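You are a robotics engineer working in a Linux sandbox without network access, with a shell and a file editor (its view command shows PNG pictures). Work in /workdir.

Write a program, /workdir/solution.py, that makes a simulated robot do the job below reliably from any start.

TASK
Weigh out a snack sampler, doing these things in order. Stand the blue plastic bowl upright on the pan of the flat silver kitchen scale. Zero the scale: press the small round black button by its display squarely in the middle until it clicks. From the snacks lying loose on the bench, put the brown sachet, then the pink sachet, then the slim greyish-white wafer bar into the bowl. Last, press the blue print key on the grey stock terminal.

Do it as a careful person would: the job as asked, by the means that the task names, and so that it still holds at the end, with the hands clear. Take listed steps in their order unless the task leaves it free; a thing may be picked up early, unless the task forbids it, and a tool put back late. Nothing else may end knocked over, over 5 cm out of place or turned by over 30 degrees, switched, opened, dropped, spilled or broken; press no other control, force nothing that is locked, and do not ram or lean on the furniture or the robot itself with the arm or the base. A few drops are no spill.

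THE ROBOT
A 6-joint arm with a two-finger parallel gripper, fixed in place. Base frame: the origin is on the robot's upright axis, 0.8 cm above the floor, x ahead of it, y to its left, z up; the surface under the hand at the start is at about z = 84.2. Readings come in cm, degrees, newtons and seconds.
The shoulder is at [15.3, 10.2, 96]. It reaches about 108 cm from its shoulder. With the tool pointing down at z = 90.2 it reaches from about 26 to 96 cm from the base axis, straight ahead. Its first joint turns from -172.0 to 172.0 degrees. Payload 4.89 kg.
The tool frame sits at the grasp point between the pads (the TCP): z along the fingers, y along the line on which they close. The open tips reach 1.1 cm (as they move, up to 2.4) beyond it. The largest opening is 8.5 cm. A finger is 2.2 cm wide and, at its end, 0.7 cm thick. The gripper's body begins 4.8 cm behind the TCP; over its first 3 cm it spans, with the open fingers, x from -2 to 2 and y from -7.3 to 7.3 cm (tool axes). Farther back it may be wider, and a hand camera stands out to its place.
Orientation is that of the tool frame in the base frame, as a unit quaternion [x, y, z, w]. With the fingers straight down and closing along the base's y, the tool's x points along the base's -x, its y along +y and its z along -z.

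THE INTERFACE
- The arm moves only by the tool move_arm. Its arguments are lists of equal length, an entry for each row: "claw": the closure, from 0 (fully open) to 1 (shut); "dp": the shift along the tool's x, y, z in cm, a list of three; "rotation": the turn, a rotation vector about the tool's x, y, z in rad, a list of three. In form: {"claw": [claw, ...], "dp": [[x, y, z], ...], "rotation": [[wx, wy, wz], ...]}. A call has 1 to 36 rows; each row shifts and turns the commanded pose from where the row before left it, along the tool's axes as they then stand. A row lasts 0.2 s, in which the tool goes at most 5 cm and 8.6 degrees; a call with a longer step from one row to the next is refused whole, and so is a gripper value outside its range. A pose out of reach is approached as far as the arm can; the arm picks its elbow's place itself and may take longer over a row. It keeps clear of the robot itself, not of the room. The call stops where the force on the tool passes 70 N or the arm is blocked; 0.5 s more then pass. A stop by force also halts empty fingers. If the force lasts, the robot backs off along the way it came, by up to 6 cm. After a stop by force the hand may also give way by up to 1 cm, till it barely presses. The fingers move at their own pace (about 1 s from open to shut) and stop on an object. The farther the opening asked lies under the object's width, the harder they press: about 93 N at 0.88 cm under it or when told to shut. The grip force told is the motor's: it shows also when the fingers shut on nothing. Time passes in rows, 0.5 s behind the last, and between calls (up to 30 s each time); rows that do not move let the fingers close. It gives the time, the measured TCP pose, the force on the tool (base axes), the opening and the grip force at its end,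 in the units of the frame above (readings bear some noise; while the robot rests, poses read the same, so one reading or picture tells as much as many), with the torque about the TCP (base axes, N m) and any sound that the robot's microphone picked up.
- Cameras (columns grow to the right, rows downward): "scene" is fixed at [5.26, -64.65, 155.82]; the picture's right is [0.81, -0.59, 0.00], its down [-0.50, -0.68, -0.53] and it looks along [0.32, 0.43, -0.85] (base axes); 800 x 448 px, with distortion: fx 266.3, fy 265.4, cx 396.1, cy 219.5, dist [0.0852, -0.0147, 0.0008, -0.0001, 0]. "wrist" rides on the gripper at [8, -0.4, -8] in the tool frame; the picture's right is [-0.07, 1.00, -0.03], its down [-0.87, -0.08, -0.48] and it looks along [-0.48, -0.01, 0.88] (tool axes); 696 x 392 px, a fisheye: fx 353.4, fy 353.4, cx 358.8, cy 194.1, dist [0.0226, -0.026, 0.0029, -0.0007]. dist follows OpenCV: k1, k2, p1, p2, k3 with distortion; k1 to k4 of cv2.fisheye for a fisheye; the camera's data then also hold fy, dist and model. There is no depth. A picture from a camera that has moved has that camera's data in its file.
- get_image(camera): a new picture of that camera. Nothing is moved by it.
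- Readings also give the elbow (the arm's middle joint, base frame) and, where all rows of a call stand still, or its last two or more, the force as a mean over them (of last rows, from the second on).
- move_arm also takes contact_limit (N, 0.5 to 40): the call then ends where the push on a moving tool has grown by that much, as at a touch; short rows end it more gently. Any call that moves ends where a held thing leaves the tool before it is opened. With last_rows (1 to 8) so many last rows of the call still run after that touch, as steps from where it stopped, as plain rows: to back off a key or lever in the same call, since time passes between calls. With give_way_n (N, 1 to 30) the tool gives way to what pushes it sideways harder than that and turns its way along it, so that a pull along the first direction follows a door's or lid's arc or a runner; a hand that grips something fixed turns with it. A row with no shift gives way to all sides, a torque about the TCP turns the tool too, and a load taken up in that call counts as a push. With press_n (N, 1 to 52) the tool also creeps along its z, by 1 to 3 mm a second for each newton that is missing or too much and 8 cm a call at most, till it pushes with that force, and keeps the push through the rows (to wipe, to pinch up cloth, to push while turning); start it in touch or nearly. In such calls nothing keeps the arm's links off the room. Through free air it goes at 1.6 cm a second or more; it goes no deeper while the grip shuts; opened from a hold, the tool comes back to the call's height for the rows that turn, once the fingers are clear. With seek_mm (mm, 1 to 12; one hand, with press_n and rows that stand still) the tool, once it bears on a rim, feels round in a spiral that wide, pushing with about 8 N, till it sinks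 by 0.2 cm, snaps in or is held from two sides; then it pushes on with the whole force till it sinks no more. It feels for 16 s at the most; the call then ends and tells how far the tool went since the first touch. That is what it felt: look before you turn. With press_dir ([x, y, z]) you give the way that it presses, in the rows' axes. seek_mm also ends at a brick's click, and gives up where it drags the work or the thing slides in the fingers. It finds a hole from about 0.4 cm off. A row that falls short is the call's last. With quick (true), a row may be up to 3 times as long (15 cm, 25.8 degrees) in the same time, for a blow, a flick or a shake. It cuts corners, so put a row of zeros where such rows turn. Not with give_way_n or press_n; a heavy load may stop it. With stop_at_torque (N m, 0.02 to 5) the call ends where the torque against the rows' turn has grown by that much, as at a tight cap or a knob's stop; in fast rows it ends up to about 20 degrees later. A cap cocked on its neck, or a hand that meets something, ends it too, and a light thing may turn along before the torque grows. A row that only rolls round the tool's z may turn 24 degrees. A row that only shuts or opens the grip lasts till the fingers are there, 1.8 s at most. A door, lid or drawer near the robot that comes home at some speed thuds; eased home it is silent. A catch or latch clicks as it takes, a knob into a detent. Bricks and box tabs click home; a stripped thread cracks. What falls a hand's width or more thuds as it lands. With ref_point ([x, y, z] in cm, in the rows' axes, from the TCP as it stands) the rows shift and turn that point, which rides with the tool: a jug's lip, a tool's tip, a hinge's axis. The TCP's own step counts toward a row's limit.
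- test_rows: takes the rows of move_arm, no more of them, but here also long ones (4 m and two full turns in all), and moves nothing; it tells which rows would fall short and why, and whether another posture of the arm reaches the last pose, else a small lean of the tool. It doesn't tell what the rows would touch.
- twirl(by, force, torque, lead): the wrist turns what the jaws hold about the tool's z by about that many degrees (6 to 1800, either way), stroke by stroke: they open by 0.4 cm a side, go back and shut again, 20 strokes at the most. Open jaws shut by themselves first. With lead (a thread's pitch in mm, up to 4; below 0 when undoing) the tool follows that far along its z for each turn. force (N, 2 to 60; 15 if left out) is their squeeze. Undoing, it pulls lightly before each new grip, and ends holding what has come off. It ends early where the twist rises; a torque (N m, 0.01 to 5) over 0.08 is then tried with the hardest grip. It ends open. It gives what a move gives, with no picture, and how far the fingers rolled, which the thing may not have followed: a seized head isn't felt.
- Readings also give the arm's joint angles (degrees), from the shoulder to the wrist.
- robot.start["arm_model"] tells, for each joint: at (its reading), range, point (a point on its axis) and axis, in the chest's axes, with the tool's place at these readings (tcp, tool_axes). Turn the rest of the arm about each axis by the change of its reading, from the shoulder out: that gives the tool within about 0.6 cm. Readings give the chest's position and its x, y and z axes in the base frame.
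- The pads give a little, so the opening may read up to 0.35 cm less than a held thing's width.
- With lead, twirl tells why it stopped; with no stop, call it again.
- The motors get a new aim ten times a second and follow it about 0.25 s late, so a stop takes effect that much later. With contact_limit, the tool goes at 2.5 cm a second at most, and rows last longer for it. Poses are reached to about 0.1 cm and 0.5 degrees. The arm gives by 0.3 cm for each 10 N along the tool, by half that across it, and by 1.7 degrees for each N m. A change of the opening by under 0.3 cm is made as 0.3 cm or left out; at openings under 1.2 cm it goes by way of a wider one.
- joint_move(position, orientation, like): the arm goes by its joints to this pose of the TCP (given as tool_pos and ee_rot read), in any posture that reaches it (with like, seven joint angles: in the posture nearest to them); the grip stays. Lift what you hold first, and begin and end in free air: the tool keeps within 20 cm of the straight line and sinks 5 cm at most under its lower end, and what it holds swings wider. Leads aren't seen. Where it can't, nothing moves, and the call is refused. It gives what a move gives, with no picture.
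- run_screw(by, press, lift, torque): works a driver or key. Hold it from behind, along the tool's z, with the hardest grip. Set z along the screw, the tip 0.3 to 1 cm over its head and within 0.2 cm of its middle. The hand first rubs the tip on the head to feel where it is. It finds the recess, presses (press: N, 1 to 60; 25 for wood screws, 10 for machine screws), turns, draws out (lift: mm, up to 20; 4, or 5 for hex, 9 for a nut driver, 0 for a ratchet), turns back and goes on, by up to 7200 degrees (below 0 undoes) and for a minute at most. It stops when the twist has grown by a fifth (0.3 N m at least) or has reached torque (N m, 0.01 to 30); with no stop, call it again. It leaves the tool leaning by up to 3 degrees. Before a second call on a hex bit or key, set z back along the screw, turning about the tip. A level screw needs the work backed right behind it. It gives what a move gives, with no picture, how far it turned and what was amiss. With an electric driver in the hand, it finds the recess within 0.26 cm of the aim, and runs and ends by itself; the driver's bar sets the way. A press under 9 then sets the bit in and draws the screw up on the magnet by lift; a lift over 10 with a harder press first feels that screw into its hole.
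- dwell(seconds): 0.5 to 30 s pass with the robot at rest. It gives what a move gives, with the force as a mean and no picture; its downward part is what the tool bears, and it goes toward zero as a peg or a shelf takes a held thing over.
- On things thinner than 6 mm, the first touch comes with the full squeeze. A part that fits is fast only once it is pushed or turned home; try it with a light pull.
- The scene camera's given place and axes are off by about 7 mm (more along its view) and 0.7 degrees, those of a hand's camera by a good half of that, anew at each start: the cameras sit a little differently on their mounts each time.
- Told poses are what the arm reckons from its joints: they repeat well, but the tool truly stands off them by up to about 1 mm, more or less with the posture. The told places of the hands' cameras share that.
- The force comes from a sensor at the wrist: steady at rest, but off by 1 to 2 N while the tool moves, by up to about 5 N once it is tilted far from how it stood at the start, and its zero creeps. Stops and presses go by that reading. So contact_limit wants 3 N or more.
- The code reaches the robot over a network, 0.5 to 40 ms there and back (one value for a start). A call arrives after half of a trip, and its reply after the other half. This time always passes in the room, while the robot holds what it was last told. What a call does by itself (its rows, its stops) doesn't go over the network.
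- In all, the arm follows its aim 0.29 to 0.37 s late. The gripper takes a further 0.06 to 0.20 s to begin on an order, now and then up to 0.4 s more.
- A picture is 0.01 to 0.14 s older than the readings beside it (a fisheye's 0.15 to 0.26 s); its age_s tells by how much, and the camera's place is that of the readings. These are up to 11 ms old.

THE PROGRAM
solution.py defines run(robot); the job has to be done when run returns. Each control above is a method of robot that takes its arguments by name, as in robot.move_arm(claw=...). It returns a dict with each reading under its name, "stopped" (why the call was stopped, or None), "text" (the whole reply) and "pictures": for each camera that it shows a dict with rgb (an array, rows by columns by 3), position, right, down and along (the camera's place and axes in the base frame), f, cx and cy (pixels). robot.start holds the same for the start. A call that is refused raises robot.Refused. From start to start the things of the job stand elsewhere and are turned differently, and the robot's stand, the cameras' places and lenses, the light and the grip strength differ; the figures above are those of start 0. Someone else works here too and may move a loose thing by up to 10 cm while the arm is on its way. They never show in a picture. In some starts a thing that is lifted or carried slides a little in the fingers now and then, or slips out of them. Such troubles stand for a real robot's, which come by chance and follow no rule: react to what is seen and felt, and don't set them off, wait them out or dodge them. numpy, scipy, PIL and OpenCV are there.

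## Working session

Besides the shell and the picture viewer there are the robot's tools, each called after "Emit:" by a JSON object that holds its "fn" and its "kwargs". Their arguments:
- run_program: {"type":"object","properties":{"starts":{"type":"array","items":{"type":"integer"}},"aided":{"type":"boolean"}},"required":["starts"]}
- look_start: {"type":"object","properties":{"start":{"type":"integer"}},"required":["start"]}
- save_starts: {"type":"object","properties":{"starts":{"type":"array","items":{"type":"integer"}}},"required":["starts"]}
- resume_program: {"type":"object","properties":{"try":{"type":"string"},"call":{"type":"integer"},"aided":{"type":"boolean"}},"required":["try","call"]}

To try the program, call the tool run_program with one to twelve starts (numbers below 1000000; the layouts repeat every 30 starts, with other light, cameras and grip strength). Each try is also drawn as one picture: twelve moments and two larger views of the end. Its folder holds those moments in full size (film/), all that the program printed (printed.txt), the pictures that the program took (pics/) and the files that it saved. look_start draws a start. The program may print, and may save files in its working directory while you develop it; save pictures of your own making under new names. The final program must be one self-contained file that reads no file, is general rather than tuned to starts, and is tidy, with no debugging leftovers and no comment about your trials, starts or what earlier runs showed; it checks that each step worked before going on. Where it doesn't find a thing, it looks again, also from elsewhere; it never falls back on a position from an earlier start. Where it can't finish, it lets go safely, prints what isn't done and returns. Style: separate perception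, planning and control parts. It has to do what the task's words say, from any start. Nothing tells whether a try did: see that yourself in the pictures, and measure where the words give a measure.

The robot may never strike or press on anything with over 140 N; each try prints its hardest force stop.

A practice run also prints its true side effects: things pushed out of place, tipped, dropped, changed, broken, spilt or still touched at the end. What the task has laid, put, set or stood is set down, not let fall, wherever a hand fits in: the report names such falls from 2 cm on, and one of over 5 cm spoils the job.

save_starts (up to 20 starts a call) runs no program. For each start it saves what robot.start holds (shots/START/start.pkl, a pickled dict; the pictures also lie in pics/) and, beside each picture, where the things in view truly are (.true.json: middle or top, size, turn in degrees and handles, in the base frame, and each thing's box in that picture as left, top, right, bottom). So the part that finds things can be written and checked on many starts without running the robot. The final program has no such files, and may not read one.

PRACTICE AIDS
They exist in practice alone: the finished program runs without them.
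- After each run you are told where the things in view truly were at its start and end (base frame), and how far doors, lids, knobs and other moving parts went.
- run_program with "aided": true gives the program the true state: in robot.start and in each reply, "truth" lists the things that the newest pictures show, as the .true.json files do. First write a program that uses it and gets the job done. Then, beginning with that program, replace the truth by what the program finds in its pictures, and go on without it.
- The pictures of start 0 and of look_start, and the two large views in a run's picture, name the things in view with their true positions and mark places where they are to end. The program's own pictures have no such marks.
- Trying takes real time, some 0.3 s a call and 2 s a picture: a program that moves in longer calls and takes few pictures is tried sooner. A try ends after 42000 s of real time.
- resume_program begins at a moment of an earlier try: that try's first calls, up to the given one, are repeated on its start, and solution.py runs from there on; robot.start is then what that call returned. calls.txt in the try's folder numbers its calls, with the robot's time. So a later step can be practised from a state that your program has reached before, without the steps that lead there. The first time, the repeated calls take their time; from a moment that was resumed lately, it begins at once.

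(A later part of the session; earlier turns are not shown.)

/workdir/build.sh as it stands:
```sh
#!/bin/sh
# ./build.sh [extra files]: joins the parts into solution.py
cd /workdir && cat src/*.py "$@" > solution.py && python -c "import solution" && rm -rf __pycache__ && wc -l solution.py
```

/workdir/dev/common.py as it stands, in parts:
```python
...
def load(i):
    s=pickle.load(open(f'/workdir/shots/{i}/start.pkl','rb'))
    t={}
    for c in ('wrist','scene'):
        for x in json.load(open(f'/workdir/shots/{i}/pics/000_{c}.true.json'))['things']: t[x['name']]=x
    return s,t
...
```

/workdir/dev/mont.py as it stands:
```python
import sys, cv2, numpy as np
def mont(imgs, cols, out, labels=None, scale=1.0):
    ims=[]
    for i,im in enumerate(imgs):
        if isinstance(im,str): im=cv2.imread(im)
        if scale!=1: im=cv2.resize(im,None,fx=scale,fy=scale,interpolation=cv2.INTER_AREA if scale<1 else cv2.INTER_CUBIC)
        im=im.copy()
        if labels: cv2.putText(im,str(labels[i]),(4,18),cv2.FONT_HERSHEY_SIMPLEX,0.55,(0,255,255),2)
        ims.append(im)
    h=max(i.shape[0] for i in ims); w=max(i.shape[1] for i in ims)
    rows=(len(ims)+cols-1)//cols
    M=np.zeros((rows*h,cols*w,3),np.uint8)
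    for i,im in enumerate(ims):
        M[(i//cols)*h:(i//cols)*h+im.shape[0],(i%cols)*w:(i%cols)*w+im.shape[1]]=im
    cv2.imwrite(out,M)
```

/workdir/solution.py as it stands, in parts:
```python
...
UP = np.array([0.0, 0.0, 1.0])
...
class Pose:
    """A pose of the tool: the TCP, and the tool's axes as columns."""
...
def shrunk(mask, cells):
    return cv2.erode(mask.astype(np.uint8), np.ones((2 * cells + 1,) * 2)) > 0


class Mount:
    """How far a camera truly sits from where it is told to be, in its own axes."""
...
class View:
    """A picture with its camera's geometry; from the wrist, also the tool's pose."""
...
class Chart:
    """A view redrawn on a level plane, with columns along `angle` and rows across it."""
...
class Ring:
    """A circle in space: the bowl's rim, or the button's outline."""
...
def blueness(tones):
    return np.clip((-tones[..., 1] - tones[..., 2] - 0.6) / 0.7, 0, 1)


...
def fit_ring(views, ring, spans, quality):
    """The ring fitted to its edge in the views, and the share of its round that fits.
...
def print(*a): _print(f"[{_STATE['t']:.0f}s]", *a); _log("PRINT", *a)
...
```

```bash
cd /workdir && cat src/a_head.py src/b_view.py src/c_match.py
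```

```text
"""Weigh out a snack sampler: bowl on the scale, tare, three snacks into the bowl, print.

The file has four parts: perception (pictures to places), planning (places to tool
poses), control (tool poses to calls of the robot) and the job, which runs the steps
and checks each of them. Lengths are in cm, angles in degrees, forces in newtons.
"""
from collections import Counter
from contextlib import suppress
from dataclasses import dataclass, replace
from functools import partial
from itertools import product

import cv2
import numpy as np
from scipy.ndimage import gaussian_filter1d
from scipy.optimize import least_squares
from scipy.spatial.transform import Rotation

UP = np.array([0.0, 0.0, 1.0])
FULL_OPENING = 8.5


def wrap(angle, period=360.0):
    return (angle + period / 2) % period - period / 2


def heading(angle):
    """The level unit vector at this angle from the base's x."""
    return np.array([np.cos(np.radians(angle)), np.sin(np.radians(angle)), 0.0])


def bearing(vector):
    return float(np.degrees(np.arctan2(vector[1], vector[0])))


def level_distance(a, b=(0.0, 0.0)):
    return float(np.hypot(a[0] - b[0], a[1] - b[1]))


def at_height(point, z):
    return np.array([point[0], point[1], z], float)


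def turn_about(axis, angle):
    return Rotation.from_rotvec(np.radians(angle) * np.asarray(axis, float)).as_matrix()


def tip_reach(opening):
    """How far the fingertips stand beyond the TCP: they swing forward as they shut."""
    return float(np.sqrt(5.715 ** 2 - (opening / 2 - 0.49) ** 2) - 3.27)


@dataclass(frozen=True)
class Pose:
    """A pose of the tool: the TCP, and the tool's axes as columns."""
    point: np.ndarray
    axes: np.ndarray

    def moved(self, shift):
        return Pose(self.point + shift, self.axes)

    def backed(self, distance):
        """The pose drawn back along the fingers."""
        return self.moved(-distance * self.axes[:, 2])

    def to_base(self, local):
        return self.point + np.asarray(local, float) @ self.axes.T

    def to_tool(self, point):
        return (np.asarray(point, float) - self.point) @ self.axes


# ======================================================================================
# Perception
# ======================================================================================

def shrunk(mask, cells):
    return cv2.erode(mask.astype(np.uint8), np.ones((2 * cells + 1,) * 2)) > 0


class Mount:
    """How far a camera truly sits from where it is told to be, in its own axes."""

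    def __init__(self, shift=(0.0, 0.0, 0.0), turn=(0.0, 0.0, 0.0)):
        self.shift, self.turn = np.array(shift), np.array(turn)


class View:
    """A picture with its camera's geometry; from the wrist, also the tool's pose."""

    def __init__(self, picture, mount, tool=None, opening=FULL_OPENING):
        self.mount, self.tool = mount, tool
        self.told_origin = np.array(picture["position"], float)
        self.told_axes = np.array([picture[k] for k in ("right", "down", "along")], float)
        self.focal = np.array([picture["f"], picture.get("fy", picture["f"])])
        self.middle = np.array([picture["cx"], picture["cy"]])
        self.fisheye = picture.get("model") == "fisheye"
        self.dist = np.append(np.asarray(picture.get("dist", ()), float), np.zeros(5))[:5]
        self.free = self._free_pixels(picture["rgb"].shape[:2], opening)
        self.tone = self._tones(picture["rgb"])

    def frame(self, mount=None):
        """The camera's true place, and its axes as rows."""
        mount = mount or self.mount
        return (self.told_origin + mount.shift @ self.told_axes,
                Rotation.from_rotvec(mount.turn).as_matrix() @ self.told_axes)

    def pixels(self, points, mount=None):
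        """Where points show; far outside the picture for those that the lens can't see."""
        origin, axes = self.frame(mount)
        local = (np.asarray(points, float) - origin) @ axes.T
        depth = np.maximum(local[..., 2], 1e-3)
        x, y = local[..., 0] / depth, local[..., 1] / depth
        radius = np.maximum(np.hypot(x, y), 1e-9)
        if self.fisheye:
            angle = np.arctan(radius)
            gain = angle * np.polyval([*self.dist[3::-1], 1.0], angle ** 2) / radius
            u, v = x * gain, y * gain
        else:
            k1, k2, p1, p2, k3 = self.dist
            gain = np.polyval([k3, k2, k1, 1.0], np.minimum(radius, 1.8) ** 2)
            u = x * gain + 2 * p1 * x * y + p2 * (radius ** 2 + 2 * x * x)
            v = y * gain + 2 * p2 * x * y + p1 * (radius ** 2 + 2 * y * y)
        found = np.stack([u, v], -1) * self.focal + self.middle
        return np.where(radius[..., None] < 8.0, found, -1e4)

    def slide_to(self, point, z):
        """The point at height z on the line of sight through this one."""
        origin = self.frame()[0]
        return origin + (point - origin) * (z - origin[2]) / (point[2] - origin[2])

    def sample(self, points):
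        """The tones at a two-dimensional array of points, and which of them are in sight."""
        where = self.pixels(points).astype(np.float32)
        seen = cv2.remap(self.free, where, None, cv2.INTER_NEAREST) > 0
        tones = cv2.remap(self.tone, where, None, cv2.INTER_LINEAR,
                          borderMode=cv2.BORDER_REPLICATE)
        return tones * seen[..., None], seen

    def _free_pixels(self, shape, opening):
        """The pixels that neither the fingers nor the rim of the lens hide."""
        if self.tool is None:
            return np.ones(shape, np.uint8)
        free = np.zeros(shape, np.uint8)
        cv2.circle(free, tuple(int(v) for v in self.middle), int(0.95 * self.focal[0]), 1, -1)
        gap, tip = opening / 2, tip_reach(opening)
        for side in (-1, 1):
            pad = ((-1.5, 1.5), (gap - 0.4, gap + 1.7), (tip - 4.0, tip + 0.4))
            links = ((-2.3, 2.3), (gap - 2.0, gap + 4.2), (tip - 7.0, tip - 3.2))
            for xs, ys, zs in (pad, links):
                corners = [(x, side * y, z) for x in xs for y in ys for z in zs]
                outline = self.pixels(self.tool.to_base(corners)).astype(np.int32)
                cv2.fillConvexPoly(free, cv2.convexHull(outline), 0)
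        return free

    def _tones(self, rgb):
        """Log brightness, red over green and green over blue, against the bench's wood.

        Measured so, a thing's colour hardly depends on the light or on the camera."""
        red, green, blue = np.moveaxis(np.log(np.asarray(rgb, np.float32) + 10.0), -1, 0)
        tones = np.stack([(red + green + blue) / 3, red - green, green - blue], -1)
        warm = tones[(self.free > 0) & (tones[..., 0] > 3.9) & (tones[..., 1] > 0.05)
                     & (tones[..., 1] < 0.6) & (tones[..., 2] > 0.18)]
        if len(warm) < 1000:
            return tones - np.float32([np.median(tones[..., 0]), 0.27, 0.35])
        wood = np.median(warm, 0)
        for _ in range(3):
            apart = np.linalg.norm(warm[:, 1:] - wood[1:], axis=1)
            wood = np.median(warm[apart <= np.median(apart)], 0)
        return tones - wood


class Chart:
    """A view redrawn on a level plane, with columns along `angle` and rows across it."""

    def __init__(self, view, centre, half_size, cell, angle=0.0):
        self.centre, self.cell, self.angle = np.asarray(centre, float), cell, angle
        self.half = np.round(np.broadcast_to(half_size, 2) / cell).astype(int)
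        self.along, self.across = np.meshgrid(*(np.arange(-n, n + 1) * cell for n in self.half))
        self.tone, self.seen = view.sample(self.point(self.along, self.across))

    def point(self, along, across):
        return (self.centre + np.multiply.outer(along, heading(self.angle))
                + np.multiply.outer(across, heading(self.angle + 90)))


@dataclass(frozen=True)
class Patch:
    """A box or an ellipse of one tone on a thing's top, along and across the thing."""
    middle: tuple
    size: tuple
    tone: tuple
    rounded: bool = False

    def cover(self, along, across, blur, margin=0.0):
        """1 inside the patch and 0 outside, with an edge as wide as `blur`."""
        x, y = along - self.middle[0], across - self.middle[1]
        a, b = self.size[0] / 2 + margin, self.size[1] / 2 + margin
        if self.rounded:
            outside = (np.hypot(x / a, y / b) - 1) * min(a, b)
        else:
            outside = np.maximum(np.abs(x) - a, np.abs(y) - b)
        return np.clip(0.5 - outside / blur, 0, 1).astype(np.float32)


@dataclass(frozen=True)
class Design:
    """How a thing looks from above: its body, then the patches printed on it."""
    name: str
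    height: float               # of its outline, over what it lies on
    patches: tuple
    margin: float = 1.5         # how much of the ground round it belongs to its look
    shading: float = 0.5        # how much brightness counts beside colour
    hollow: float = 0.0         # within this radius it may hold anything
    on_wood: bool = True        # whether the ground has to be the bare bench
    trust: float = 1.0          # lower for a plain look, which other things come close to
    waist: float = 0.0          # the share by which a grip has left its middle narrower

    @property
    def body(self):
        return self.patches[0]

    @property
    def half_size(self):
        """How far its look reaches from its reference point, along and across."""
        return np.abs(self.body.middle) + np.divide(self.body.size, 2) + self.margin

    def features(self, tones):
        """Tones with the extremes cut off, so that a gaudy neighbour can't outweigh it."""
        palette = np.float32([(0, 0, 0)] + [patch.tone for patch in self.patches])
        slack = np.float32([0.25, 0.06, 0.06])
        kept = np.clip(tones, palette.min(0) - slack, palette.max(0) + slack)
        return kept * np.float32([self.shading, 1, 1])

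    def cover(self, patch, along, across, blur=0.1, margin=0.0):
        narrowing = 1 - self.waist * np.exp(-(along / 3.2) ** 2)
        return patch.cover(along, across / narrowing, blur, margin)

    def weight(self, along, across, blur=0.1):
        """1 at the places that belong to its look, 0 elsewhere."""
        return (self.cover(self.body, along, across, blur, self.margin)
                * (np.hypot(along, across) >= self.hollow))

    def paint(self, along, across, blur):
        """The features to be expected at these places on the thing."""
        tones = np.zeros(along.shape + (3,), np.float32)
        for patch in self.patches:
            cover = self.cover(patch, along, across, blur)[..., None]
            tones += cover * (np.float32(patch.tone) - tones)
        return self.features(tones)


@dataclass(frozen=True)
class Sighting:
    """Where a design fits a view, and how well: 1 is a perfect likeness."""
    design: Design
    view: View
    point: np.ndarray
    angle: float
    score: float
    zoom: float = 1.0

    def spot(self, along, across=0.0):
        return self.point + self.zoom * (along * heading(self.angle)
                                         + across * heading(self.angle + 90))


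BISCUIT = (-0.07, 0.12, 0.23)
BROWN_SACHET = Design("brown sachet", 1.0, (
    Patch((0, 0), (12.3, 6.8), (-0.5, 0.09, -0.04)),
    Patch((-2.75, 0), (4.4, 5.0), (0.25, -0.27, -0.17)),
    Patch((2.4, 0), (4.8, 4.8), BISCUIT, True)), shading=0.8)
PINK_SACHET = Design("pink sachet", 1.0, (
    Patch((0, 0), (12.3, 7.6), (0.17, 0.03, -0.26)),
    Patch((0, 3.0), (12.3, 1.6), (-0.03, 0.09, -0.34)),
    Patch((1.8, -0.8), (5.2, 5.2), (-0.45, 0.28, -0.45), True),
    Patch((1.9, -0.9), (4.2, 4.4), BISCUIT, True)))
WAFER_BAR = Design("wafer bar", 1.1, (
    Patch((0, 0), (14.8, 2.8), (0.22, -0.12, -0.28)),
    Patch((-2.2, 0.65), (6.8, 1.1), (-0.05, -0.02, -0.22)),
    Patch((2.9, -0.3), (3.2, 1.6), (0.12, -0.02, 0.02), True)))
PRINT_KEY = Design("print key", 4.65, (
    Patch((4.8, 0), (15.0, 4.8), (0.2, -0.18, -0.24)),
    Patch((0, 0), (3.6, 2.6), (-0.2, -0.45, -0.63)),
    Patch((4.8, 0), (3.6, 2.6), (-0.1, -0.65, 0.06)),
    Patch((9.6, 0), (3.6, 2.6), (-0.2, 0.6, -0.25))), margin=0.0)
BOWL = Design("blue bowl", 6.1, (
    Patch((0, 0), (14.8, 14.8), (-0.3, -1.0, -0.8), True),), shading=0.1, hollow=5.0, on_wood=False)
SCALE = Design("kitchen scale", 1.8, (
    Patch((0, 0), (22.0, 17.0), (0.25, -0.19, -0.27)),), shading=0.25)
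TARE_BUTTON = Design("tare button", 1.97, (
    Patch((0, 0), (3.6, 3.6), (0.25, -0.19, -0.27), True),
    Patch((0, 0), (1.8, 1.8), (-0.7, -0.19, -0.27), True),
    Patch((0, 0), (0.8, 0.8), (-0.05, -0.19, -0.27), True)), margin=0.0, shading=0.4)
SACHET_LABEL = Patch((2.5, 0), (4.2, 4.9), (0.25, -0.22, -0.3))
BAR_LABEL = Patch((0.3, -0.55), (11.0, 0.9), (0.25, -0.22, -0.3))
DISPLAY = Patch((0, 0), (5.8, 2.4), (0.2, -0.26, -0.22))

BUTTON_RADIUS = 0.9
BUTTON_ON_SCALE = np.array([-8.6, -5.5])    # along and across, from the middle of the scale
DISPLAY_ON_SCALE = np.array([-8.6, -0.2])
PAN_ON_SCALE = np.array([1.8, 0.0])
FAINT, LIKELY, SURE = 0.22, 0.3, 0.45       # scores: worth a look, confirming, convincing


def pattern_scores(chart, design, border, angles):
    """For each inner cell of the chart, the design's best agreement and its angle."""
    layers = cv2.split(design.features(chart.tone))
    energy, seen = sum(layer ** 2 for layer in layers), chart.seen.astype(np.float32)
    x, y = np.meshgrid(*[np.arange(-border, border + 1) * chart.cell] * 2)
    scores = []
    for angle in angles:
        cos, sin = heading(angle)[:2]
        places = (x * cos + y * sin, y * cos - x * sin, 1.5 * chart.cell)
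        model, weight = design.paint(*places), design.weight(*places)
        weight /= weight.sum()
        spread, shared = cv2.matchTemplate(energy, weight, cv2.TM_CCORR), 0.0
        for layer, expected in zip(layers, cv2.split(model)):
            expected = expected - (expected * weight).sum()
            shared += cv2.matchTemplate(layer, expected * weight, cv2.TM_CCORR)
            spread += (expected ** 2 * weight).sum()
            spread -= cv2.matchTemplate(layer, weight, cv2.TM_CCORR) ** 2
        scores.append(2 * shared / spread * cv2.matchTemplate(seen, weight, cv2.TM_CCORR) ** 2)
    return np.max(scores, 0), np.asarray(angles, float)[np.argmax(scores, 0)]


def colour_agreement(chart, design):
    """From 0 to 1: whether each patch, and the bench round them, has its own colour."""
    left = chart.seen & (design.weight(chart.along, chart.across) > 0.5)
    regions = []
    for patch in reversed(design.patches):
        regions.append((left & (design.cover(patch, chart.along, chart.across) > 0.5), patch.tone))
        left = left & ~regions[-1][0]
    if design.margin and design.on_wood:
        regions.append((left, (0.0, 0.0, 0.0)))
    if min(region.sum() for region, _ in regions) < 5:
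        return 0.0
    expected = np.array([tone for _, tone in regions])
    error = np.array([np.median(chart.tone[region], 0) for region, _ in regions]) - expected
    error -= error.mean(0) * (0.7, 0.5, 0.5)
    leeway = 0.13 + 0.3 * np.linalg.norm(expected[:, 1:], axis=1, keepdims=True)
    error = np.hstack([error[:, :1] * design.shading / 0.3, error[:, 1:] / leeway])
    return float(np.exp(-0.5 * (error ** 2).sum(1).mean()))


def edge_agreement(chart, design):
    """From 0 to 1: the share of the design's edges that show in the chart."""
    def slopes(features):
        return np.concatenate(np.gradient(cv2.GaussianBlur(features, (0, 0), 1.5), axis=(0, 1)), -1)

    expected = slopes(design.paint(chart.along, chart.across, chart.cell))
    strength = (expected ** 2).sum(-1)
    edges = (strength > 0.05 * strength.max()) & chart.seen
    shown = (slopes(design.features(chart.tone)) * expected).sum(-1)[edges] / strength[edges]
    return float(np.clip(shown / 0.4, 0, 1).mean()) if edges.any() else 0.0


def scan(view, design, centre, radius, cell=0.5, angles=range(0, 360, 10)):
    """The places within `radius` of `centre` that are most like the design, best first."""
    border = int(np.ceil(np.hypot(*design.half_size) / cell)) + 1
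    chart = Chart(view, centre, radius + border * cell, cell)
    scores, turns = pattern_scores(chart, design, border, [0] if design.body.rounded else angles)
    places = chart.point(chart.along, chart.across)[border:-border, border:-border]
    scores[np.linalg.norm(places - centre, axis=-1) > radius] = -1.0
    found = []
    while not found or (len(found) < 6 and scores.max() > 0.2):
        best = np.unravel_index(np.argmax(scores), scores.shape)
        aligned = Chart(view, places[best], design.half_size, 0.25, turns[best])
        likeness = (np.sqrt(max(scores[best], 0.0)) * colour_agreement(aligned, design)
                    * edge_agreement(aligned, design) * design.trust)
        found.append(Sighting(design, view, places[best], float(turns[best]), float(likeness)))
        scores[np.linalg.norm(places - places[best], axis=-1) < 5.0] = -1.0
    return sorted(found, key=lambda sighting: -sighting.score)


def likeliest(sightings):
    return max(sightings, key=lambda sighting: sighting.score)


def refine(rough, cell=0.12, stretch=0.04):
    """The sighting with its place, its angle and, within `stretch`, its size fitted closely."""
    design = rough.design
    chart = Chart(rough.view, rough.point, design.half_size, cell, rough.angle)
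    used = shrunk(chart.seen, 2) & (design.weight(chart.along, chart.across) > 0.5)
    if used.sum() < 100:
        return rough
    image = design.features(cv2.GaussianBlur(chart.tone, (0, 0), 1.0))[used]
    along, across = chart.along[used], chart.across[used]
    limits = np.array([1.5, 1.5, 0.25, stretch])

    def misfit(values):
        shift_along, shift_across, turn, growth = values - 1
        x, y = along - shift_along, across - shift_across
        cos, sin = np.cos(turn) / (1 + growth), np.sin(turn) / (1 + growth)
        error = image - design.paint(x * cos + y * sin, y * cos - x * sin, 4 * cell)
        return (error - error.mean(0)).ravel()

    fit = least_squares(misfit, np.ones(4), bounds=(1 - limits, 1 + limits), diff_step=2e-3,
                        loss="soft_l1", f_scale=0.15, x_scale=(1, 1, 0.15, 0.15), max_nfev=25)
    *shift, turn, growth = fit.x - 1
    return replace(rough, point=chart.point(*shift), angle=rough.angle + np.degrees(turn),
                   zoom=1 + growth)
```

```bash
cd /workdir && cat src/d_measure.py src/f_plan.py src/g_control.py; ls runs | tail -20; ls runs/032_start161; cat dev/spy.py dev/show.py
```

```text
@dataclass(frozen=True)
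class Ring:
    """A circle in space: the bowl's rim, or the button's outline."""
    centre: np.ndarray
    radius: float
    normal: np.ndarray

    @property
    def tilt(self):
        return float(np.degrees(np.arccos(min(self.normal[2], 1.0))))

    def outward(self, angle):
        """The unit vector in the ring's plane toward this compass angle."""
        direction = heading(angle) - self.normal * (heading(angle) @ self.normal)
        return direction / np.linalg.norm(direction)


def blueness(tones):
    return np.clip((-tones[..., 1] - tones[..., 2] - 0.6) / 0.7, 0, 1)


def darkness(tones):
    return -np.exp(tones[..., 0])


def ring_edge(view, ring, span, quality):
    """The points within `span` of the ring where `quality` falls off outward."""
    radii = ring.radius + np.linspace(-span, span, 81)
    spokes = np.array([ring.outward(angle) for angle in range(0, 360, 4)])
    tones, seen = view.sample(ring.centre + spokes[:, None] * radii[:, None])
    values = gaussian_filter1d(quality(tones), 2.5, axis=1)
    fall = (values[:, :-8] - values[:, 8:]) * (seen[:, :-8] & seen[:, 8:])
    best = np.argmax(fall, 1)
    good = (fall.max(1) > 0.08) & seen[np.arange(len(best)), np.minimum(best + 12, 80)]
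    return (ring.centre + spokes * radii[best + 4, None])[good]


def fit_ring(views, ring, spans, quality):
    """The ring fitted to its edge in the views, and the share of its round that fits.

    One view gives its place in its own plane; more views give its height and tilt too."""
    share, unknowns = 0.0, 3 if len(views) == 1 else 6
    for span in spans:
        edges = [(view.frame()[0], ring_edge(view, ring, span, quality)) for view in views]
        if min(len(points) for _, points in edges) < 20:
            return ring, 0.0

        def changed(values, start=ring):
            x, y, growth, z, tilt_x, tilt_y = np.append(values, np.zeros(3))[:6]
            normal = start.normal + (tilt_x, tilt_y, 0.0)
            return Ring(start.centre + (x, y, z), start.radius + growth,
                        normal / np.linalg.norm(normal))

        def misfit(values, edges=edges):
            trial, errors = changed(values), []
            for origin, points in edges:
                rays = points - origin
                rays *= ((trial.centre - origin) @ trial.normal / (rays @ trial.normal))[:, None]
                errors.append(np.linalg.norm(origin + rays - trial.centre, axis=1) - trial.radius)
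            return np.concatenate(errors)

        tolerance = 0.06 + 0.025 * ring.radius
        fit = least_squares(misfit, np.zeros(unknowns), loss="soft_l1", f_scale=tolerance / 3)
        ring, share = changed(fit.x), np.sum(np.abs(fit.fun) < tolerance) / (90 * len(views))
    return ring, float(share)


def find_button(view, near, radius):
    """The middle of the tare button within `radius` of a point at its height, or None."""
    for rough in scan(view, TARE_BUTTON, near, radius, cell=0.15):
        if rough.score > LIKELY:
            start = Ring(rough.point, BUTTON_RADIUS, UP)
            ring, share = fit_ring([view], start, (0.45, 0.35), darkness)
            if share > 0.65 and abs(ring.radius / start.radius - 1) < 0.25:
                return ring.centre
    return None


def calibrate(sightings):
    """The wrist camera's mount from one point sighted in views from several sides.

    Returns the mount, the point, and by how many pixels the worst sighting misses."""
    pixels = [view.pixels(point) for view, point in sightings]

    def misfit(values):
        mount = Mount(values[3:6], values[6:])
        errors = [view.pixels(values[:3], mount) - pixel
                  for (view, _), pixel in zip(sightings, pixels)]
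        return np.concatenate(errors + [mount.shift * (0.6, 0.6, 0.2), mount.turn * 25.0])

    fit = least_squares(misfit, np.append(sightings[0][1], np.zeros(6)), x_scale="jac")
    return Mount(fit.x[3:6], fit.x[6:]), fit.x[:3], float(np.abs(fit.fun[:-6]).max())


def triangulated(sighting, other):
    """The sighting at the height where its line of sight meets that of another one."""
    def gap(z):
        return level_distance(*(s.view.slide_to(s.point, z) for s in (sighting, other)))

    z = min(sighting.point[2] + np.arange(-2.5, 2.6, 0.1), key=gap)
    return replace(sighting, point=sighting.view.slide_to(sighting.point, z))


def surface_height(first, second, centre, heights):
    """The height at which the wood and the low things on it line up in two views."""
    def agreement(z):
        details, shared = [], True
        for view in (first, second):
            point = first.slide_to(centre, z)
            span = first.frame()[0][2] - z
            chart = Chart(view, point, 0.8 * span, span / 130)
            fine = chart.tone - cv2.GaussianBlur(chart.tone, (0, 0), 4)
            details.append(np.tanh(cv2.GaussianBlur(fine, (0, 0), 0.8) / 0.03))
            wood = np.linalg.norm(chart.tone[..., 1:], axis=-1) < 0.12
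            shared &= shrunk(chart.seen, 7) & ~shrunk(~wood, 2)
        a, b = (detail[shared] for detail in details)
        return 2 * (a * b).sum() / ((a * a).sum() + (b * b).sum() + 300.0)

    scores = [agreement(z) for z in heights]
    return float(heights[int(np.argmax(scores))]), float(max(scores))


# ======================================================================================
# Planning
# ======================================================================================

STRAIGHT_DOWN = np.diag([-1.0, 1.0, -1.0])
WRIST_MIDDLE = -20.0        # the yaw, from straight outward, with the last joint at mid-range
EASY_REACH = 88.0           # beyond this the arm has to draw in as it rises
BOWL_WALL_LEAN = 18.5
GRASP_OFFSETS = (0.0, -1.0, 1.0, -2.0, 2.0)     # along a snack, from its middle
GRASP_SHIFTS = (0.0, -0.3, 0.3, -0.5, 0.5)      # across it, as a share of half the opening
GRASP_LEANS = (0, 8, -8, 15, -15, -22, -30)     # a lean over 0 brings the camera lower


@dataclass(frozen=True)
class Snack:
    """A snack and how it is handled."""
    design: Design
    label: Patch            # on its back
    squeeze: float          # the opening that holds it, as a share of its width
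    tip_height: float       # of the fingertips over the pan when it rests in the bowl
    turn: float             # how it is laid in the bowl, from straight outward
    held_likeness: float    # how much of its look it keeps, for all its gloss, while carried

    @property
    def name(self):
        return self.design.name

    @property
    def width(self):
        return self.design.body.size[1]

    @property
    def wide_opening(self):
        return min(self.width + 2.0, FULL_OPENING)

    def looks(self, gripped):
        """Face up or face down on the bench, or face up on a low thing.

        Once it has been gripped it has a waist, and may have fallen on the bowl's rim."""
        front = replace(self.design, waist=0.25 if gripped else 0.0)
        back = replace(front, patches=(front.body, self.label), trust=0.9 if gripped else 0.76)
        low = replace(front, height=2.8, margin=0.0, on_wood=False, trust=0.95)
        return [front, back, low] + ([replace(low, height=6.5)] if gripped else [])

    def holding_opening(self, earlier_grips):
        """A wrapper stays narrower where it has been gripped, so later grips go closer."""
        return (self.squeeze - 0.08 * min(earlier_grips, 3)) * self.width


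SNACKS = (
    Snack(BROWN_SACHET, SACHET_LABEL, squeeze=0.65, tip_height=1.3, turn=45.0, held_likeness=0.22),
    Snack(PINK_SACHET, SACHET_LABEL, squeeze=0.62, tip_height=2.5, turn=45.0, held_likeness=0.36),
    Snack(WAFER_BAR, BAR_LABEL, squeeze=0.56, tip_height=4.3, turn=-45.0, held_likeness=0.6))


def attitude(yaw, lean=0.0, toward=0.0):
    """Fingers down with the camera looking along `yaw`, then leant toward a compass angle."""
    return turn_about(heading(toward - 90), lean) @ turn_about(UP, yaw) @ STRAIGHT_DOWN


def lean_of(direction):
    """The shortest turn that takes the upright to this direction."""
    axis = np.cross(UP, direction)
    return Rotation.from_rotvec(axis / np.sinc(np.arcsin(np.linalg.norm(axis)) / np.pi))


def coordinates(pose):
    """A pose as its point, its lean, and its yaw counted within the last joint's range."""
    lean = lean_of(-pose.axes[:, 2])
    middle = bearing(pose.point) + WRIST_MIDDLE
    yaw = middle + wrap(bearing(lean.inv().apply(-pose.axes[:, 0])) - middle)
    return np.concatenate([pose.point, np.degrees(lean.as_rotvec()), [yaw]])


def poses_between(start, goal, step, turn):
    """Poses from after the start up to the goal, at most `step` and `turn` apart."""
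    first = coordinates(start)
    change = coordinates(goal) - first
    count = 1 + int(max(np.linalg.norm(change[:3]) / step,
                        (np.linalg.norm(change[3:6]) + abs(change[6])) / turn))
    return [Pose(c[:3], Rotation.from_rotvec(np.radians(c[3:6])).as_matrix() @ attitude(c[6]))
            for c in first + np.outer(np.arange(1, count + 1) / count, change)]


def raised(pose, z):
    """The pose lifted to height z at least, and drawn in where the arm is stretched."""
    rise = max(z - pose.point[2], 0.0)
    inward = np.clip(level_distance(pose.point) - EASY_REACH, 0.0, 0.4 * rise)
    return pose.moved(rise * UP - inward * heading(bearing(pose.point)))


def route(start, goal, floor):
    """Waypoints to the goal that cross the bench no lower than `floor`."""
    return [raised(pose, floor) for pose in (start, goal) if pose.point[2] < floor - 0.3] + [goal]


def overview_poses(spot):
    """Poses from which the wrist camera sees the bench round a spot, best first."""
    outward = bearing(spot)
    least = np.clip(1.5 * (level_distance(spot) - 78.0), 0.0, 25.0)
    leans = ((least, 0), (least + 10, 0), (least + 20, 0), (20, -90), (20, 90))
    poses = [Pose(spot, attitude(outward, lean, outward + toward)) for lean, toward in leans]
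    return [Pose(pose.to_base((3.5, 0.0, -27.0)), pose.axes) for pose in poses]


def display_pose(button, yaw):
    """A slanting look at the button and the display, which keeps the glare off them."""
    return Pose(button, attitude(yaw, 20.0, yaw)).backed(12.0)


def calibration_poses(button):
    """Looks at the button from many sides; the looks past it show how far off the lens is."""
    outward = bearing(button)

    def look(yaw, distance, lean=0.0, toward=0.0, past=0.0):
        return Pose(button + past * heading(outward + toward),
                    attitude(outward + yaw, lean, outward + toward)).backed(distance)

    return [look(45, 12.0, lean=20, toward=-45), look(90, 10.0, past=8.0),
            look(0, 10.0, lean=15, toward=180), look(-90, 10.0, past=8.0),
            look(-45, 12.0, lean=20, toward=45), look(0, 12.0, toward=-90, past=9.0),
            look(0, 22.0, toward=90, past=12.0)]


def rim_grasp(rim, yaw, side):
    """The pose with the bowl's wall between the fingers, on the left (90) or right (-90)."""
    point = rim.centre + (rim.radius - 0.3) * rim.outward(yaw + side) - 0.2 * rim.normal
    axes = attitude(yaw, BOWL_WALL_LEAN, yaw + side + 180)
    return Pose(point, lean_of(rim.normal).as_matrix() @ axes)


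def strip(start, end, width):
    """A grid of points on the level strip between two points."""
    across = width * heading(bearing(end - start) + 90)
    return np.linspace(start, end, 30)[:, None] + np.linspace(-across / 2, across / 2, 15)


def bowl_sides(view, rim, yaw, bench):
    """The two sides on which the bowl can be taken, the freer one first."""
    def crowding(side):
        centre, outward = at_height(rim.centre, bench), heading(yaw + side)
        return clutter(view, strip(centre + (rim.radius + 2) * outward,
                                   centre + (rim.radius + 5) * outward, 5.0))

    return sorted((90, -90), key=crowding)


def way_is_clear(view, rim, scale, bench):
    """Whether only bare bench lies between the bowl and the scale."""
    start, end = at_height(rim.centre, bench), at_height(scale.pan, bench)
    points = strip(start, end, 1.6 * rim.radius)
    local = (points - scale.spot(np.zeros(2))) @ turn_about(UP, scale.angle)
    off_scale = SCALE.body.cover(local[..., 0], local[..., 1], 0.1, 2.5) < 0.5
    off_bowl = np.linalg.norm(points - view.slide_to(rim.centre, bench), axis=-1) > rim.radius + 3
    return np.mean(off_scale & off_bowl & ~bare_wood(view, points)[0]) < 0.02


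def hand_meets_bowl(pose, opening, rim):
    """Whether the finger links or the camera would come against the bowl."""
    span = opening / 2 + 3.5
    parts = pose.to_base([(0, -span, -5.0), (0, span, -5.0), (8.0, 0, -6.0)])
    return any(level_distance(part, rim.centre) < rim.radius + room
               for part, room in zip(parts, (1.0, 1.0, 3.5)))


def crowding_beside(sighting, along, across):
    """The share of a fingertip's place by a snack that is taken up by some other thing."""
    x, y = np.meshgrid(along + np.linspace(-1.4, 1.4, 20), across + np.linspace(-0.4, 0.4, 9))
    ground = sighting.spot(x[..., None], y[..., None]) - sighting.design.height * UP
    wood, seen = bare_wood(sighting.view, ground)
    return float(np.mean(seen & ~wood & (sighting.design.body.cover(x, y, 0.1) < 0.5)))


def snack_grasps(snack, sighting, rim, blocked):
    """Poses with the open fingertips on the ground at both sides of the snack, best first.

    The hand leans only along the snack, so that both tips stay equally low. Once its way
    down has been blocked, it may also shift sideways, with a tip on the wrapper's edge."""
    outward, gap = bearing(sighting.point), snack.wide_opening / 2
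    hemmed_in = any(level_distance(sighting.point, place) < 5.0 for place in blocked)
    shifts, options = np.multiply(GRASP_SHIFTS, gap) if hemmed_in else [0.0], []
    for offset, shift in product(GRASP_OFFSETS, shifts):
        spot = sighting.spot(offset, shift) - snack.design.height * UP
        cost = 0.6 * abs(offset) + 0.9 * abs(shift) + 4 * sum(
            crowding_beside(sighting, offset, shift + side * (gap + 0.7)) for side in (-1, 1))
        for yaw, lean in product((sighting.angle, sighting.angle + 180), GRASP_LEANS):
            twist = abs(wrap(yaw - outward - WRIST_MIDDLE / 2))
            if twist <= 150:
                pose = Pose(spot, attitude(yaw, lean, yaw))
                pose = pose.backed(tip_reach(2 * gap) + 1.1 * np.tan(np.radians(abs(lean))))
                options.append((cost + twist / 60 + 0.3 * abs(lean)
                                + 10 * hand_meets_bowl(pose, 2 * gap, rim), pose))
    return [pose for _, pose in sorted(options, key=lambda option: option[0])
            if all(level_distance(pose.point, place) > 0.7 for place in blocked)]


def laying_pose(snack, opening, offset, scale, rim):
    """The pose that rests a snack, held `offset` along the tool's x, in the bowl's middle."""
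    height = scale.pan[2] + snack.tip_height + tip_reach(opening)
    axes = attitude(bearing(rim.centre) + snack.turn)
    return Pose(at_height(rim.centre, height) - offset * axes[:, 0], axes)


def pressing_poses(spot, yaw):
    """Poses with the shut fingertips on a key, the upright one first."""
    return [Pose(spot, attitude(yaw, lean, bearing(spot))).backed(tip_reach(0.0))
            for lean in (0.0, 8.0, 16.0)]


# ======================================================================================
# Control
# ======================================================================================

ROWS_PER_CALL = 36
TOUCH_FORCE = 3.5
PRESS_FORCES = (8, 16, 26, 38, 52)


class Setback(Exception):
    """A step didn't go as planned."""


def closure(opening):
    return float(np.clip(1 - opening / FULL_OPENING, 0, 1))


class Arm:
    """Moves the tool by poses in the base frame, and keeps the newest readings."""

    def __init__(self, robot):
        self.robot, self.mount = robot, Mount()
        self._note(robot.start)
        self.claw = closure(self.opening)

    def _note(self, reply):
        self.pose = Pose(np.array(reply["tool_pos"], float),
                         Rotation.from_quat(reply["ee_rot"]).as_matrix())
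        self.opening = reply["grip_width"]
        return reply

    def _path(self, waypoints, step, turn=8.0):
        path = [self.pose]
        for goal in waypoints:
            path += poses_between(path[-1], goal, step, turn)
        return path

    def _rows(self, path):
        pairs = list(zip(path, path[1:]))
        return {"claw": [self.claw] * len(pairs),
                "dp": [a.to_tool(b.point).tolist() for a, b in pairs],
                "rotation": [Rotation.from_matrix(a.axes.T @ b.axes).as_rotvec().tolist()
                             for a, b in pairs]}

    def _follow(self, path, **options):
        for first in range(0, len(path) - 1, ROWS_PER_CALL):
            rows = self._rows(path[first:first + ROWS_PER_CALL + 1])
            reply = self._note(self.robot.move_arm(**rows, **options))
            if reply["stopped"]:
                break
        return reply

    def first_reachable(self, poses, floor):
        """The first of the poses that the arm can get to by a route over `floor`."""
        for pose in poses:
            path = self._path(route(self.pose, pose, floor), step=4.5)
            picks = np.linspace(0, len(path) - 1, min(len(path), ROWS_PER_CALL + 1))
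            rows = self._rows([path[round(pick)] for pick in picks])
            if not self.robot.test_rows(**rows).get("would fall short"):
                return pose
        raise Setback("the place is out of reach")

    def move(self, *waypoints, step=4.5):
        """Go through the waypoints, `step` cm in a row."""
        stopped = self._follow(self._path(waypoints, step))["stopped"]
        if stopped or np.linalg.norm(self.pose.point - waypoints[-1].point) > 1.5:
            raise Setback(stopped or "the arm fell short")

    def travel(self, goal, floor, step=4.5):
        self.move(*route(self.pose, goal, floor), step=step)

    def feel(self, goal, step=0.2):
        """Creep toward the goal; tells whether a touch ended the move."""
        return bool(self._follow(self._path([goal], step), contact_limit=TOUCH_FORCE)["stopped"])

    def push_till_click(self):
        """Push along the fingers, harder and harder; tells whether a click was heard."""
        return any("click" in str(self._follow([self.pose] * 8, press_n=force).get("heard"))
                   for force in PRESS_FORCES)

    def grip(self, opening):
        self.claw = closure(opening)
        if abs(self.opening - opening) > 0.15:
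            self._follow([self.pose] * 2)

    def pinch(self, opening):
        """Shut the fingers with their tips held level, so that they get under a low thing."""
        for _ in range(3):
            count = 2 + int(abs(self.opening - opening) / 0.35)
            widths = np.linspace(self.opening, opening, count)
            path = [self.pose.backed(tip_reach(width) - tip_reach(widths[0])) for width in widths]
            rows = self._rows(path) | {"claw": [closure(width) for width in widths[1:]]}
            self.claw = closure(opening)
            if not self._note(self.robot.move_arm(**rows))["stopped"]:
                return

    def holds(self):
        """Whether the fingers bear on something other than each other, however softly."""
        forces = [self._note(self.robot.dwell(seconds=0.5))["gripper_force"] for _ in range(5)]
        return self.opening > 0.12 and np.mean(forces) > 0.2

    def look(self):
        """A view from the wrist, taken once the arm is at rest."""
        self._note(self.robot.dwell(seconds=0.5))
        picture = self.robot.get_image(camera="wrist")["pictures"]["wrist"]
        return View(picture, self.mount, self.pose, self.opening)

    def look_from_room(self):
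        return View(self.robot.get_image(camera="scene")["pictures"]["scene"], Mount())


029_start154
029_start155
029_start156
029_start157
029_start159
029_start160
029_start161
029_start163
029_start164
029_start165
029_start167
030_start154
030_start155
030_start161
030_start164
031_start155
031_start161
032_start155
032_start161
032_start164
calls.txt
film
film.png
log.txt
pics
printed.txt
shots.pkl
solution.py


# ---- development trace (not part of the final program)
import pickle as _pickle, time as _time
np.set_printoptions(precision=2, suppress=True, linewidth=200)
_SHOTS, _LOG, _STATE = [], [], {"t": 0.0, "truth": {}, "tag": ""}
def _log(*a): _LOG.append(f"{_STATE['t']:6.1f} #{len(_SHOTS)-1:<3d} " + " ".join(str(x) for x in a))
def _short(r):
    if isinstance(r, (tuple, list)): return "(" + ", ".join(_short(x) for x in r[:3]) + ")"
    if isinstance(r, Sighting): return f"S{len(r.design.patches)}{r.point} a{r.angle:.0f} s{r.score:.2f} z{r.zoom:.2f}"
    if isinstance(r, Ring): return f"R{r.centre} r{r.radius:.2f} t{r.tilt:.1f}"
    if isinstance(r, Scale): return f"Scale{r.button} a{r.angle:.0f} pan{r.pan}"
    if isinstance(r, Mount): return f"M{r.shift}{np.degrees(r.turn)}"
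    if isinstance(r, Pose): return f"P{coordinates(r)}"
    if isinstance(r, (float, np.floating)): return f"{r:.3f}"
    if isinstance(r, (View, Chart)): return "."
    return str(r)
def _trace(name, when=lambda *a, **k: True):
    f = globals()[name]
    def g(*a, **k):
        r = f(*a, **k)
        if when(*a, **k): _log(name, *[x.name for x in a if isinstance(x, Design)], _short(r[:2] if name == "scan" else r))
        return r
    globals()[name] = g
for _n in ("surface_height", "calibrate", "find_scale", "reading_width", "slide_in_grip", "added_areas", "triangulated", "refine", "way_is_clear", "bowl_sides"):
    if _n in globals(): _trace(_n)
_trace("scan", lambda v, d, c, r, *a, **k: r < 40 and d is not TARE_BUTTON)
_trace("fit_ring", lambda v, ring, *a: ring.radius > 3)
class _Spy:
    def __init__(s, robot): s.r, s.start, s.Refused, s.last = robot, robot.start, robot.Refused, robot.start
    def __getattr__(s, name):
        def call(**k):
            import sys
            r = getattr(s.r, name)(**k)
            tr = r.get("truth") or []
            for t in (tr if isinstance(tr, list) else tr["things"]): _STATE["truth"][t["name"]] = t
            f, names = sys._getframe(1), []
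            while f: names.append(f.f_code.co_name); f = f.f_back
            where = "<".join(n for n in names[:names.index("persist") if "persist" in names else 3] if n[0] not in "_<")
            if "tool_pos" in r: s.last = r; _STATE["t"] = r["time"]
            if name == "get_image" and len(_SHOTS) < 110:
                l = s.last; c = k["camera"]
                _SHOTS.append(dict(tag=where, cam=c, pic=r["pictures"][c], p=np.array(l["tool_pos"]), R=Rotation.from_quat(l["ee_rot"]).as_matrix(), w=l["grip_width"], t=l["time"], truth=dict(_STATE["truth"]), mount=(_STATE["arm"].mount.shift, _STATE["arm"].mount.turn)))
            if name == "test_rows" and r.get("would fall short"): _log("short", str(r["would fall short"])[:120])
            if name == "move_arm" and (r["stopped"] or r.get("heard") or len(k) > 3 or len(k["claw"]) == 1 and "grip" in where or "pinch" in where or "carry" in where):
                _log(where, np.array(r["tool_pos"]), "F", r["wrist_force"], "w", r["grip_width"], r["gripper_force"], k.get("press_n", ""), (r["stopped"] or "")[:40], r.get("heard") or "")
            return r
        return call
_mgf = Arm.holds
def _mgf2(self):
    r = _mgf(self); _log("holds", r, self.robot.last["gripper_force"]); return r
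Arm.holds = _mgf2
_arm_init, _run, _print = Arm.__init__, run, print
def _init(self, robot): _arm_init(self, robot); _STATE["arm"] = self
Arm.__init__ = _init
def print(*a): _print(f"[{_STATE['t']:.0f}s]", *a); _log("PRINT", *a)
def run(robot):
    t0 = _time.process_time()
    try: _run(_Spy(robot))
    finally:
        _log("cpu", round(_time.process_time() - t0, 1))
        open("log.txt", "w").write("\n".join(_LOG) + "\n"); _pickle.dump(_SHOTS, open("shots.pkl", "wb"))
import sys,pickle,glob,cv2
from mont import mont
d=glob.glob('/workdir/runs/'+sys.argv[1])[0]; sh=pickle.load(open(d+'/shots.pkl','rb'))
ids=[int(x) for x in sys.argv[2].split(',')]; sc=float(sys.argv[3]) if len(sys.argv)>3 else 0.55
mont([cv2.cvtColor(sh[i]['pic']['rgb'],cv2.COLOR_RGB2BGR) for i in ids],min(len(ids),int(1600/(696*sc))),'/workdir/view/a.png',[f"{i} {sh[i]['tag'][5:22]}" for i in ids],sc)
if len(sys.argv)>4:
    for i in ids:
        t=[t for n,t in sh[i]['truth'].items() if sys.argv[4] in n][0]; print(i,sh[i]['t'],sh[i]['p'],t['centre'],t.get('yaw'))
```

```bash
cd /workdir && cat runs/032_start161/printed.txt; grep -n "added_areas\|PRINT\|slide_in\|DROP\|drop" runs/032_start161/log.txt; cat dev/drop.py
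```

```text
[67s] DROP 0 at 4.0 before the goal
[133s] DROP 1 at 15.4 before the goal
[142s] Setback while trying to put the brown sachet into the bowl: it is no longer seen or felt between the fingers
[167s] Setback while trying to put the brown sachet into the bowl: a finger came down on something
[182s] Setback while trying to put the brown sachet into the bowl: a finger came down on something
[217s] Setback while trying to put the brown sachet into the bowl: it is no longer seen or felt between the fingers
[260s] DROP 2 at 10.5 before the goal
[268s] Setback while trying to put the pink sachet into the bowl: it is no longer seen or felt between the fingers
[321s] Setback while trying to put the pink sachet into the bowl: it is no longer seen or felt between the fingers
[372s] DROP 3 at 22.4 before the goal
[380s] Setback while trying to put the wafer bar into the bowl: it is no longer seen or felt between the fingers
[456s] All steps are done.
19:  67.1 #14  PRINT DROP 0 at 4.0 before the goal
43: 128.3 #24  slide_in_grip brown sachet (-0.000, 0.604)
46: 133.0 #24  PRINT DROP 1 at 15.4 before the goal
48: 136.5 #25  slide_in_grip brown sachet (3.000, 0.033)
50: 141.9 #25  PRINT Setback while trying to put the brown sachet into the bowl: it is no longer seen or felt between the fingers
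54: 154.7 #26  added_areas (0.000, 0.000)
67: 167.3 #29  PRINT Setback while trying to put the brown sachet into the bowl: a finger came down on something
69: 171.1 #30  added_areas (0.000, 0.000)
78: 182.2 #32  PRINT Setback while trying to put the brown sachet into the bowl: a finger came down on something
80: 186.6 #33  added_areas (0.000, 0.000)
92: 208.1 #37  slide_in_grip brown sachet (-0.000, 0.255)
94: 211.4 #38  slide_in_grip brown sachet (3.000, 0.147)
96: 216.8 #38  PRINT Setback while trying to put the brown sachet into the bowl: it is no longer seen or felt between the fingers
100: 228.4 #39  added_areas (47.070, 3.555)
109: 253.6 #43  slide_in_grip pink sachet (-0.000, 0.582)
112: 260.2 #43  PRINT DROP 2 at 10.5 before the goal
114: 262.8 #44  slide_in_grip pink sachet (3.000, 0.068)
116: 268.2 #44  PRINT Setback while trying to put the pink sachet into the bowl: it is no longer seen or felt between the fingers
120: 283.3 #45  added_areas (0.000, 0.000)
135: 308.2 #49  slide_in_grip pink sachet (2.700, 0.457)
137: 315.3 #50  slide_in_grip pink sachet (3.000, 0.041)
139: 320.7 #50  PRINT Setback while trying to put the pink sachet into the bowl: it is no longer seen or felt between the fingers
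143: 339.2 #51  added_areas (40.410, 1.080)
153: 366.1 #55  slide_in_grip wafer bar (-0.000, 0.974)
156: 371.5 #55  PRINT DROP 3 at 22.4 before the goal
158: 374.9 #56  slide_in_grip wafer bar (2.100, 0.058)
160: 380.2 #56  PRINT Setback while trying to put the wafer bar into the bowl: it is no longer seen or felt between the fingers
165: 396.3 #57  added_areas (0.000, 0.000)
182: 420.7 #62  slide_in_grip wafer bar (-0.000, 0.962)
184: 424.2 #63  slide_in_grip wafer bar (0.300, 0.844)
191: 435.6 #64  added_areas (32.152, 0.000)
200: 456.1 #66  PRINT All steps are done.

# ---- development fault injection
_carry, _DROPPED = Job.carry, set()
def _carry2(self, *wps, step=CARRY_STEP):
    arm = self.arm; a, b = arm.pose, wps[-1]; key = len(self.grasps)
    if level_distance(a.point, b.point) > 10 and key not in _DROPPED:
        _DROPPED.add(key)
        rng = np.random.default_rng(int(abs(arm.robot.start["tool_pos"][0]) * 1000) + key)
        f = rng.uniform(0.15, 1.0)
        if len(wps) > 1: arm.move(wps[0], step=step); a = arm.pose
        ps = poses_between(a, raised(b, a.point[2]), 0.5, 8); p = ps[int(f * (len(ps) - 1))]
        arm.move(p, step=step); w = FULL_OPENING * (1 - arm.claw)
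        arm.grip(min(8.5, w + 3.5)); arm.grip(w)
        print("DROP", key, "at", round(level_distance(p.point, b.point), 1), "before the goal")
        wps = wps[-1:]
    _carry(self, *wps, step=step)
Job.carry = _carry2
```

```bash
cd /workdir/dev && python show.py 032_start161 39,45,48,49,50,51,57,64 0.55
```

```text
(no output)
```

View /workdir/view/a.png

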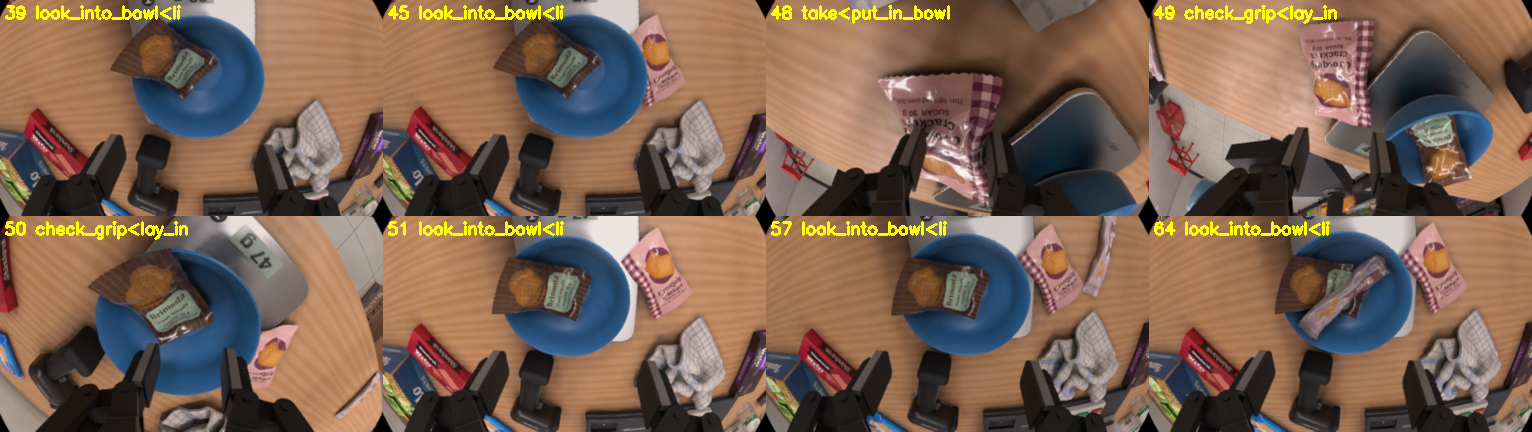

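```bash
cd /workdir && ./build.sh && cd dev && ls && cat > t_added2.py <<'EOF'
import sys,pickle,glob,re
sys.path.insert(0,'/workdir'); sys.dont_write_bytecode=True
from solution import *
def view_of(s): return View(s['pic'],Mount(*s['mount']),Pose(s['p'],s['R']),s['w'])
def areas(before,after,radius,noblue):
    change = cv2.GaussianBlur((after.tone - before.tone) * np.float32([0.5, 1, 1]), (0, 0), 2.0)
    changed = (np.linalg.norm(change, axis=-1) > 0.2) & before.seen & after.seen
    if noblue: changed &= blueness(after.tone)<0.5
    _, blobs = cv2.connectedComponents((~shrunk(~shrunk(changed, 3), 3)).astype(np.uint8))
    beyond = np.hypot(after.along, after.across) - radius
    inside = (blobs > 0) & (beyond < -0.7)
    return inside.sum()*after.cell**2
for d in sorted(sum((glob.glob('/workdir/runs/'+a) for a in sys.argv[1:]),[])):
    sh=pickle.load(open(d+'/shots.pkl','rb')); prev=None; out=[]
    for i,s in enumerate(sh):
        if not s['tag'].startswith('look<look_into_bowl'): continue
        v=view_of(s); rim=Ring(s['p']-12*UP,7.4,UP)
        rim,share=fit_ring([v],rim,(2.5,1,.6),blueness)
        ch=lambda t: Chart(v,rim.centre,0.85*14.8,0.15,t)
        if prev is not None:
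            a0=areas(prev,ch(0),rim.radius,False); a1=areas(prev,ch(0),rim.radius,True)
            a2,t=min((areas(prev,ch(t),rim.radius,True),t) for t in range(-60,61,5))
            out.append(f"#{i} {a0:.0f}/{a1:.0f}/{a2:.0f}@{t}")
        prev=ch(0)
    print(d[-12:],'  '.join(out))
EOF
python t_added2.py '032_*' '028_*' '027_*'
```

```text
1385 solution.py
common.py
digest.sh
drop.py
e1.py
e10.py
e11.py
e2.py
e3.py
e4.py
e5.py
e6.py
e7.py
e8.py
e9.py
ed.py
lib0.py
mont.py
show.py
spy.py
t_back.py
t_bar.py
t_bowl.py
t_cal.py
t_disp.py
t_end.py
t_final.py
t_gain.py
t_held.py
t_held2.py
t_hv.py
t_lens.py
t_like.py
t_mast.py
t_match.py
t_match2.py
t_scalehint.py
t_shift.py
t_slide.py
t_sweep.py
t_var.py
t_waist.py
027_start129 #26 66/50/50@-45  #32 66/56/55@-15  #40 36/30/29@5
027_start131 #29 67/52/52@-55  #35 65/56/56@-5  #41 36/31/29@10
027_start133 #26 67/52/52@-35  #32 73/65/63@60  #38 35/32/30@10
027_start134 #26 66/51/50@-35  #32 68/58/57@-55  #38 37/33/32@10
027_start135 #26 65/52/51@-45  #32 64/59/58@-30  #38 34/31/30@-10
027_start136 #29 65/50/50@-40  #35 66/57/55@-25  #41 32/27/26@5
027_start137 #26 68/53/52@-45  #32 71/63/62@30  #38 36/31/31@-10
027_start138 #28 66/52/51@-10  #34 72/63/61@60  #40 34/28/27@10
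027_start139 #26 68/50/50@-45  #32 66/55/55@-5  #38 36/31/30@5
027_start147 #48 67/52/51@-40  #54 69/59/57@-10  #60 36/32/31@5
027_start148 #26 69/51/50@15  #32 63/56/55@-60  #38 37/30/29@10
027_start149 #26 67/53/53@15  #32 64/57/55@-10  #38 33/29/28@10
028_start128 #26 64/52/52@0  #32 65/61/60@-10  #38 33/30/28@10
028_start132 #29 67/54/53@-35  #35 65/57/53@-10  #41 30/26/25@10
028_start136 #26 66/51/50@-40  #32 63/55/53@-10  #38 31/26/25@5
028_start140 #26 66/53/52@-35  #32 71/64/63@35  #38 35/32/31@10
028_start141 #26 67/50/50@-55  #32 68/57/54@-10  #38 35/29/28@10
028_start142 #26 69/52/52@-45  #32 73/65/64@40  #38 39/33/33@-10
028_start143 #26 64/53/52@-25  #32 56/52/51@-5  #38 31/29/28@5
028_start144 #26 66/51/51@-55  #32 71/64/63@-10  #38 36/31/30@-5
028_start147 #30 68/52/52@-40  #36 65/56/55@-5  #42 34/30/29@5
028_start150 #26 67/51/51@-25  #32 72/64/61@60  #38 33/28/27@10
028_start151 #26 64/51/51@-25  #32 66/60/58@-5  #38 30/27/27@10
028_start152 #26 69/52/51@-50  #32 76/65/64@45  #38 36/31/30@10
032_start155 #29 56/47/46@-40  #35 0/0/0@-5  #64 70/62/62@-30  #70 0/0/0@-5  #78 33/28/27@5
032_start161 #26 0/0/0@-60  #30 0/0/0@-60  #33 0/0/0@-60  #39 47/39/39@25  #45 0/0/0@0  #51 41/30/27@15  #57 0/0/0@-5  #64 32/26/25@5
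032_start164 #29 0/0/0@-60  #36 65/49/48@-55  #42 0/0/0@-5  #47 0/0/0@-5  #50 0/0/0@-5  #53 0/0/0@-5
```

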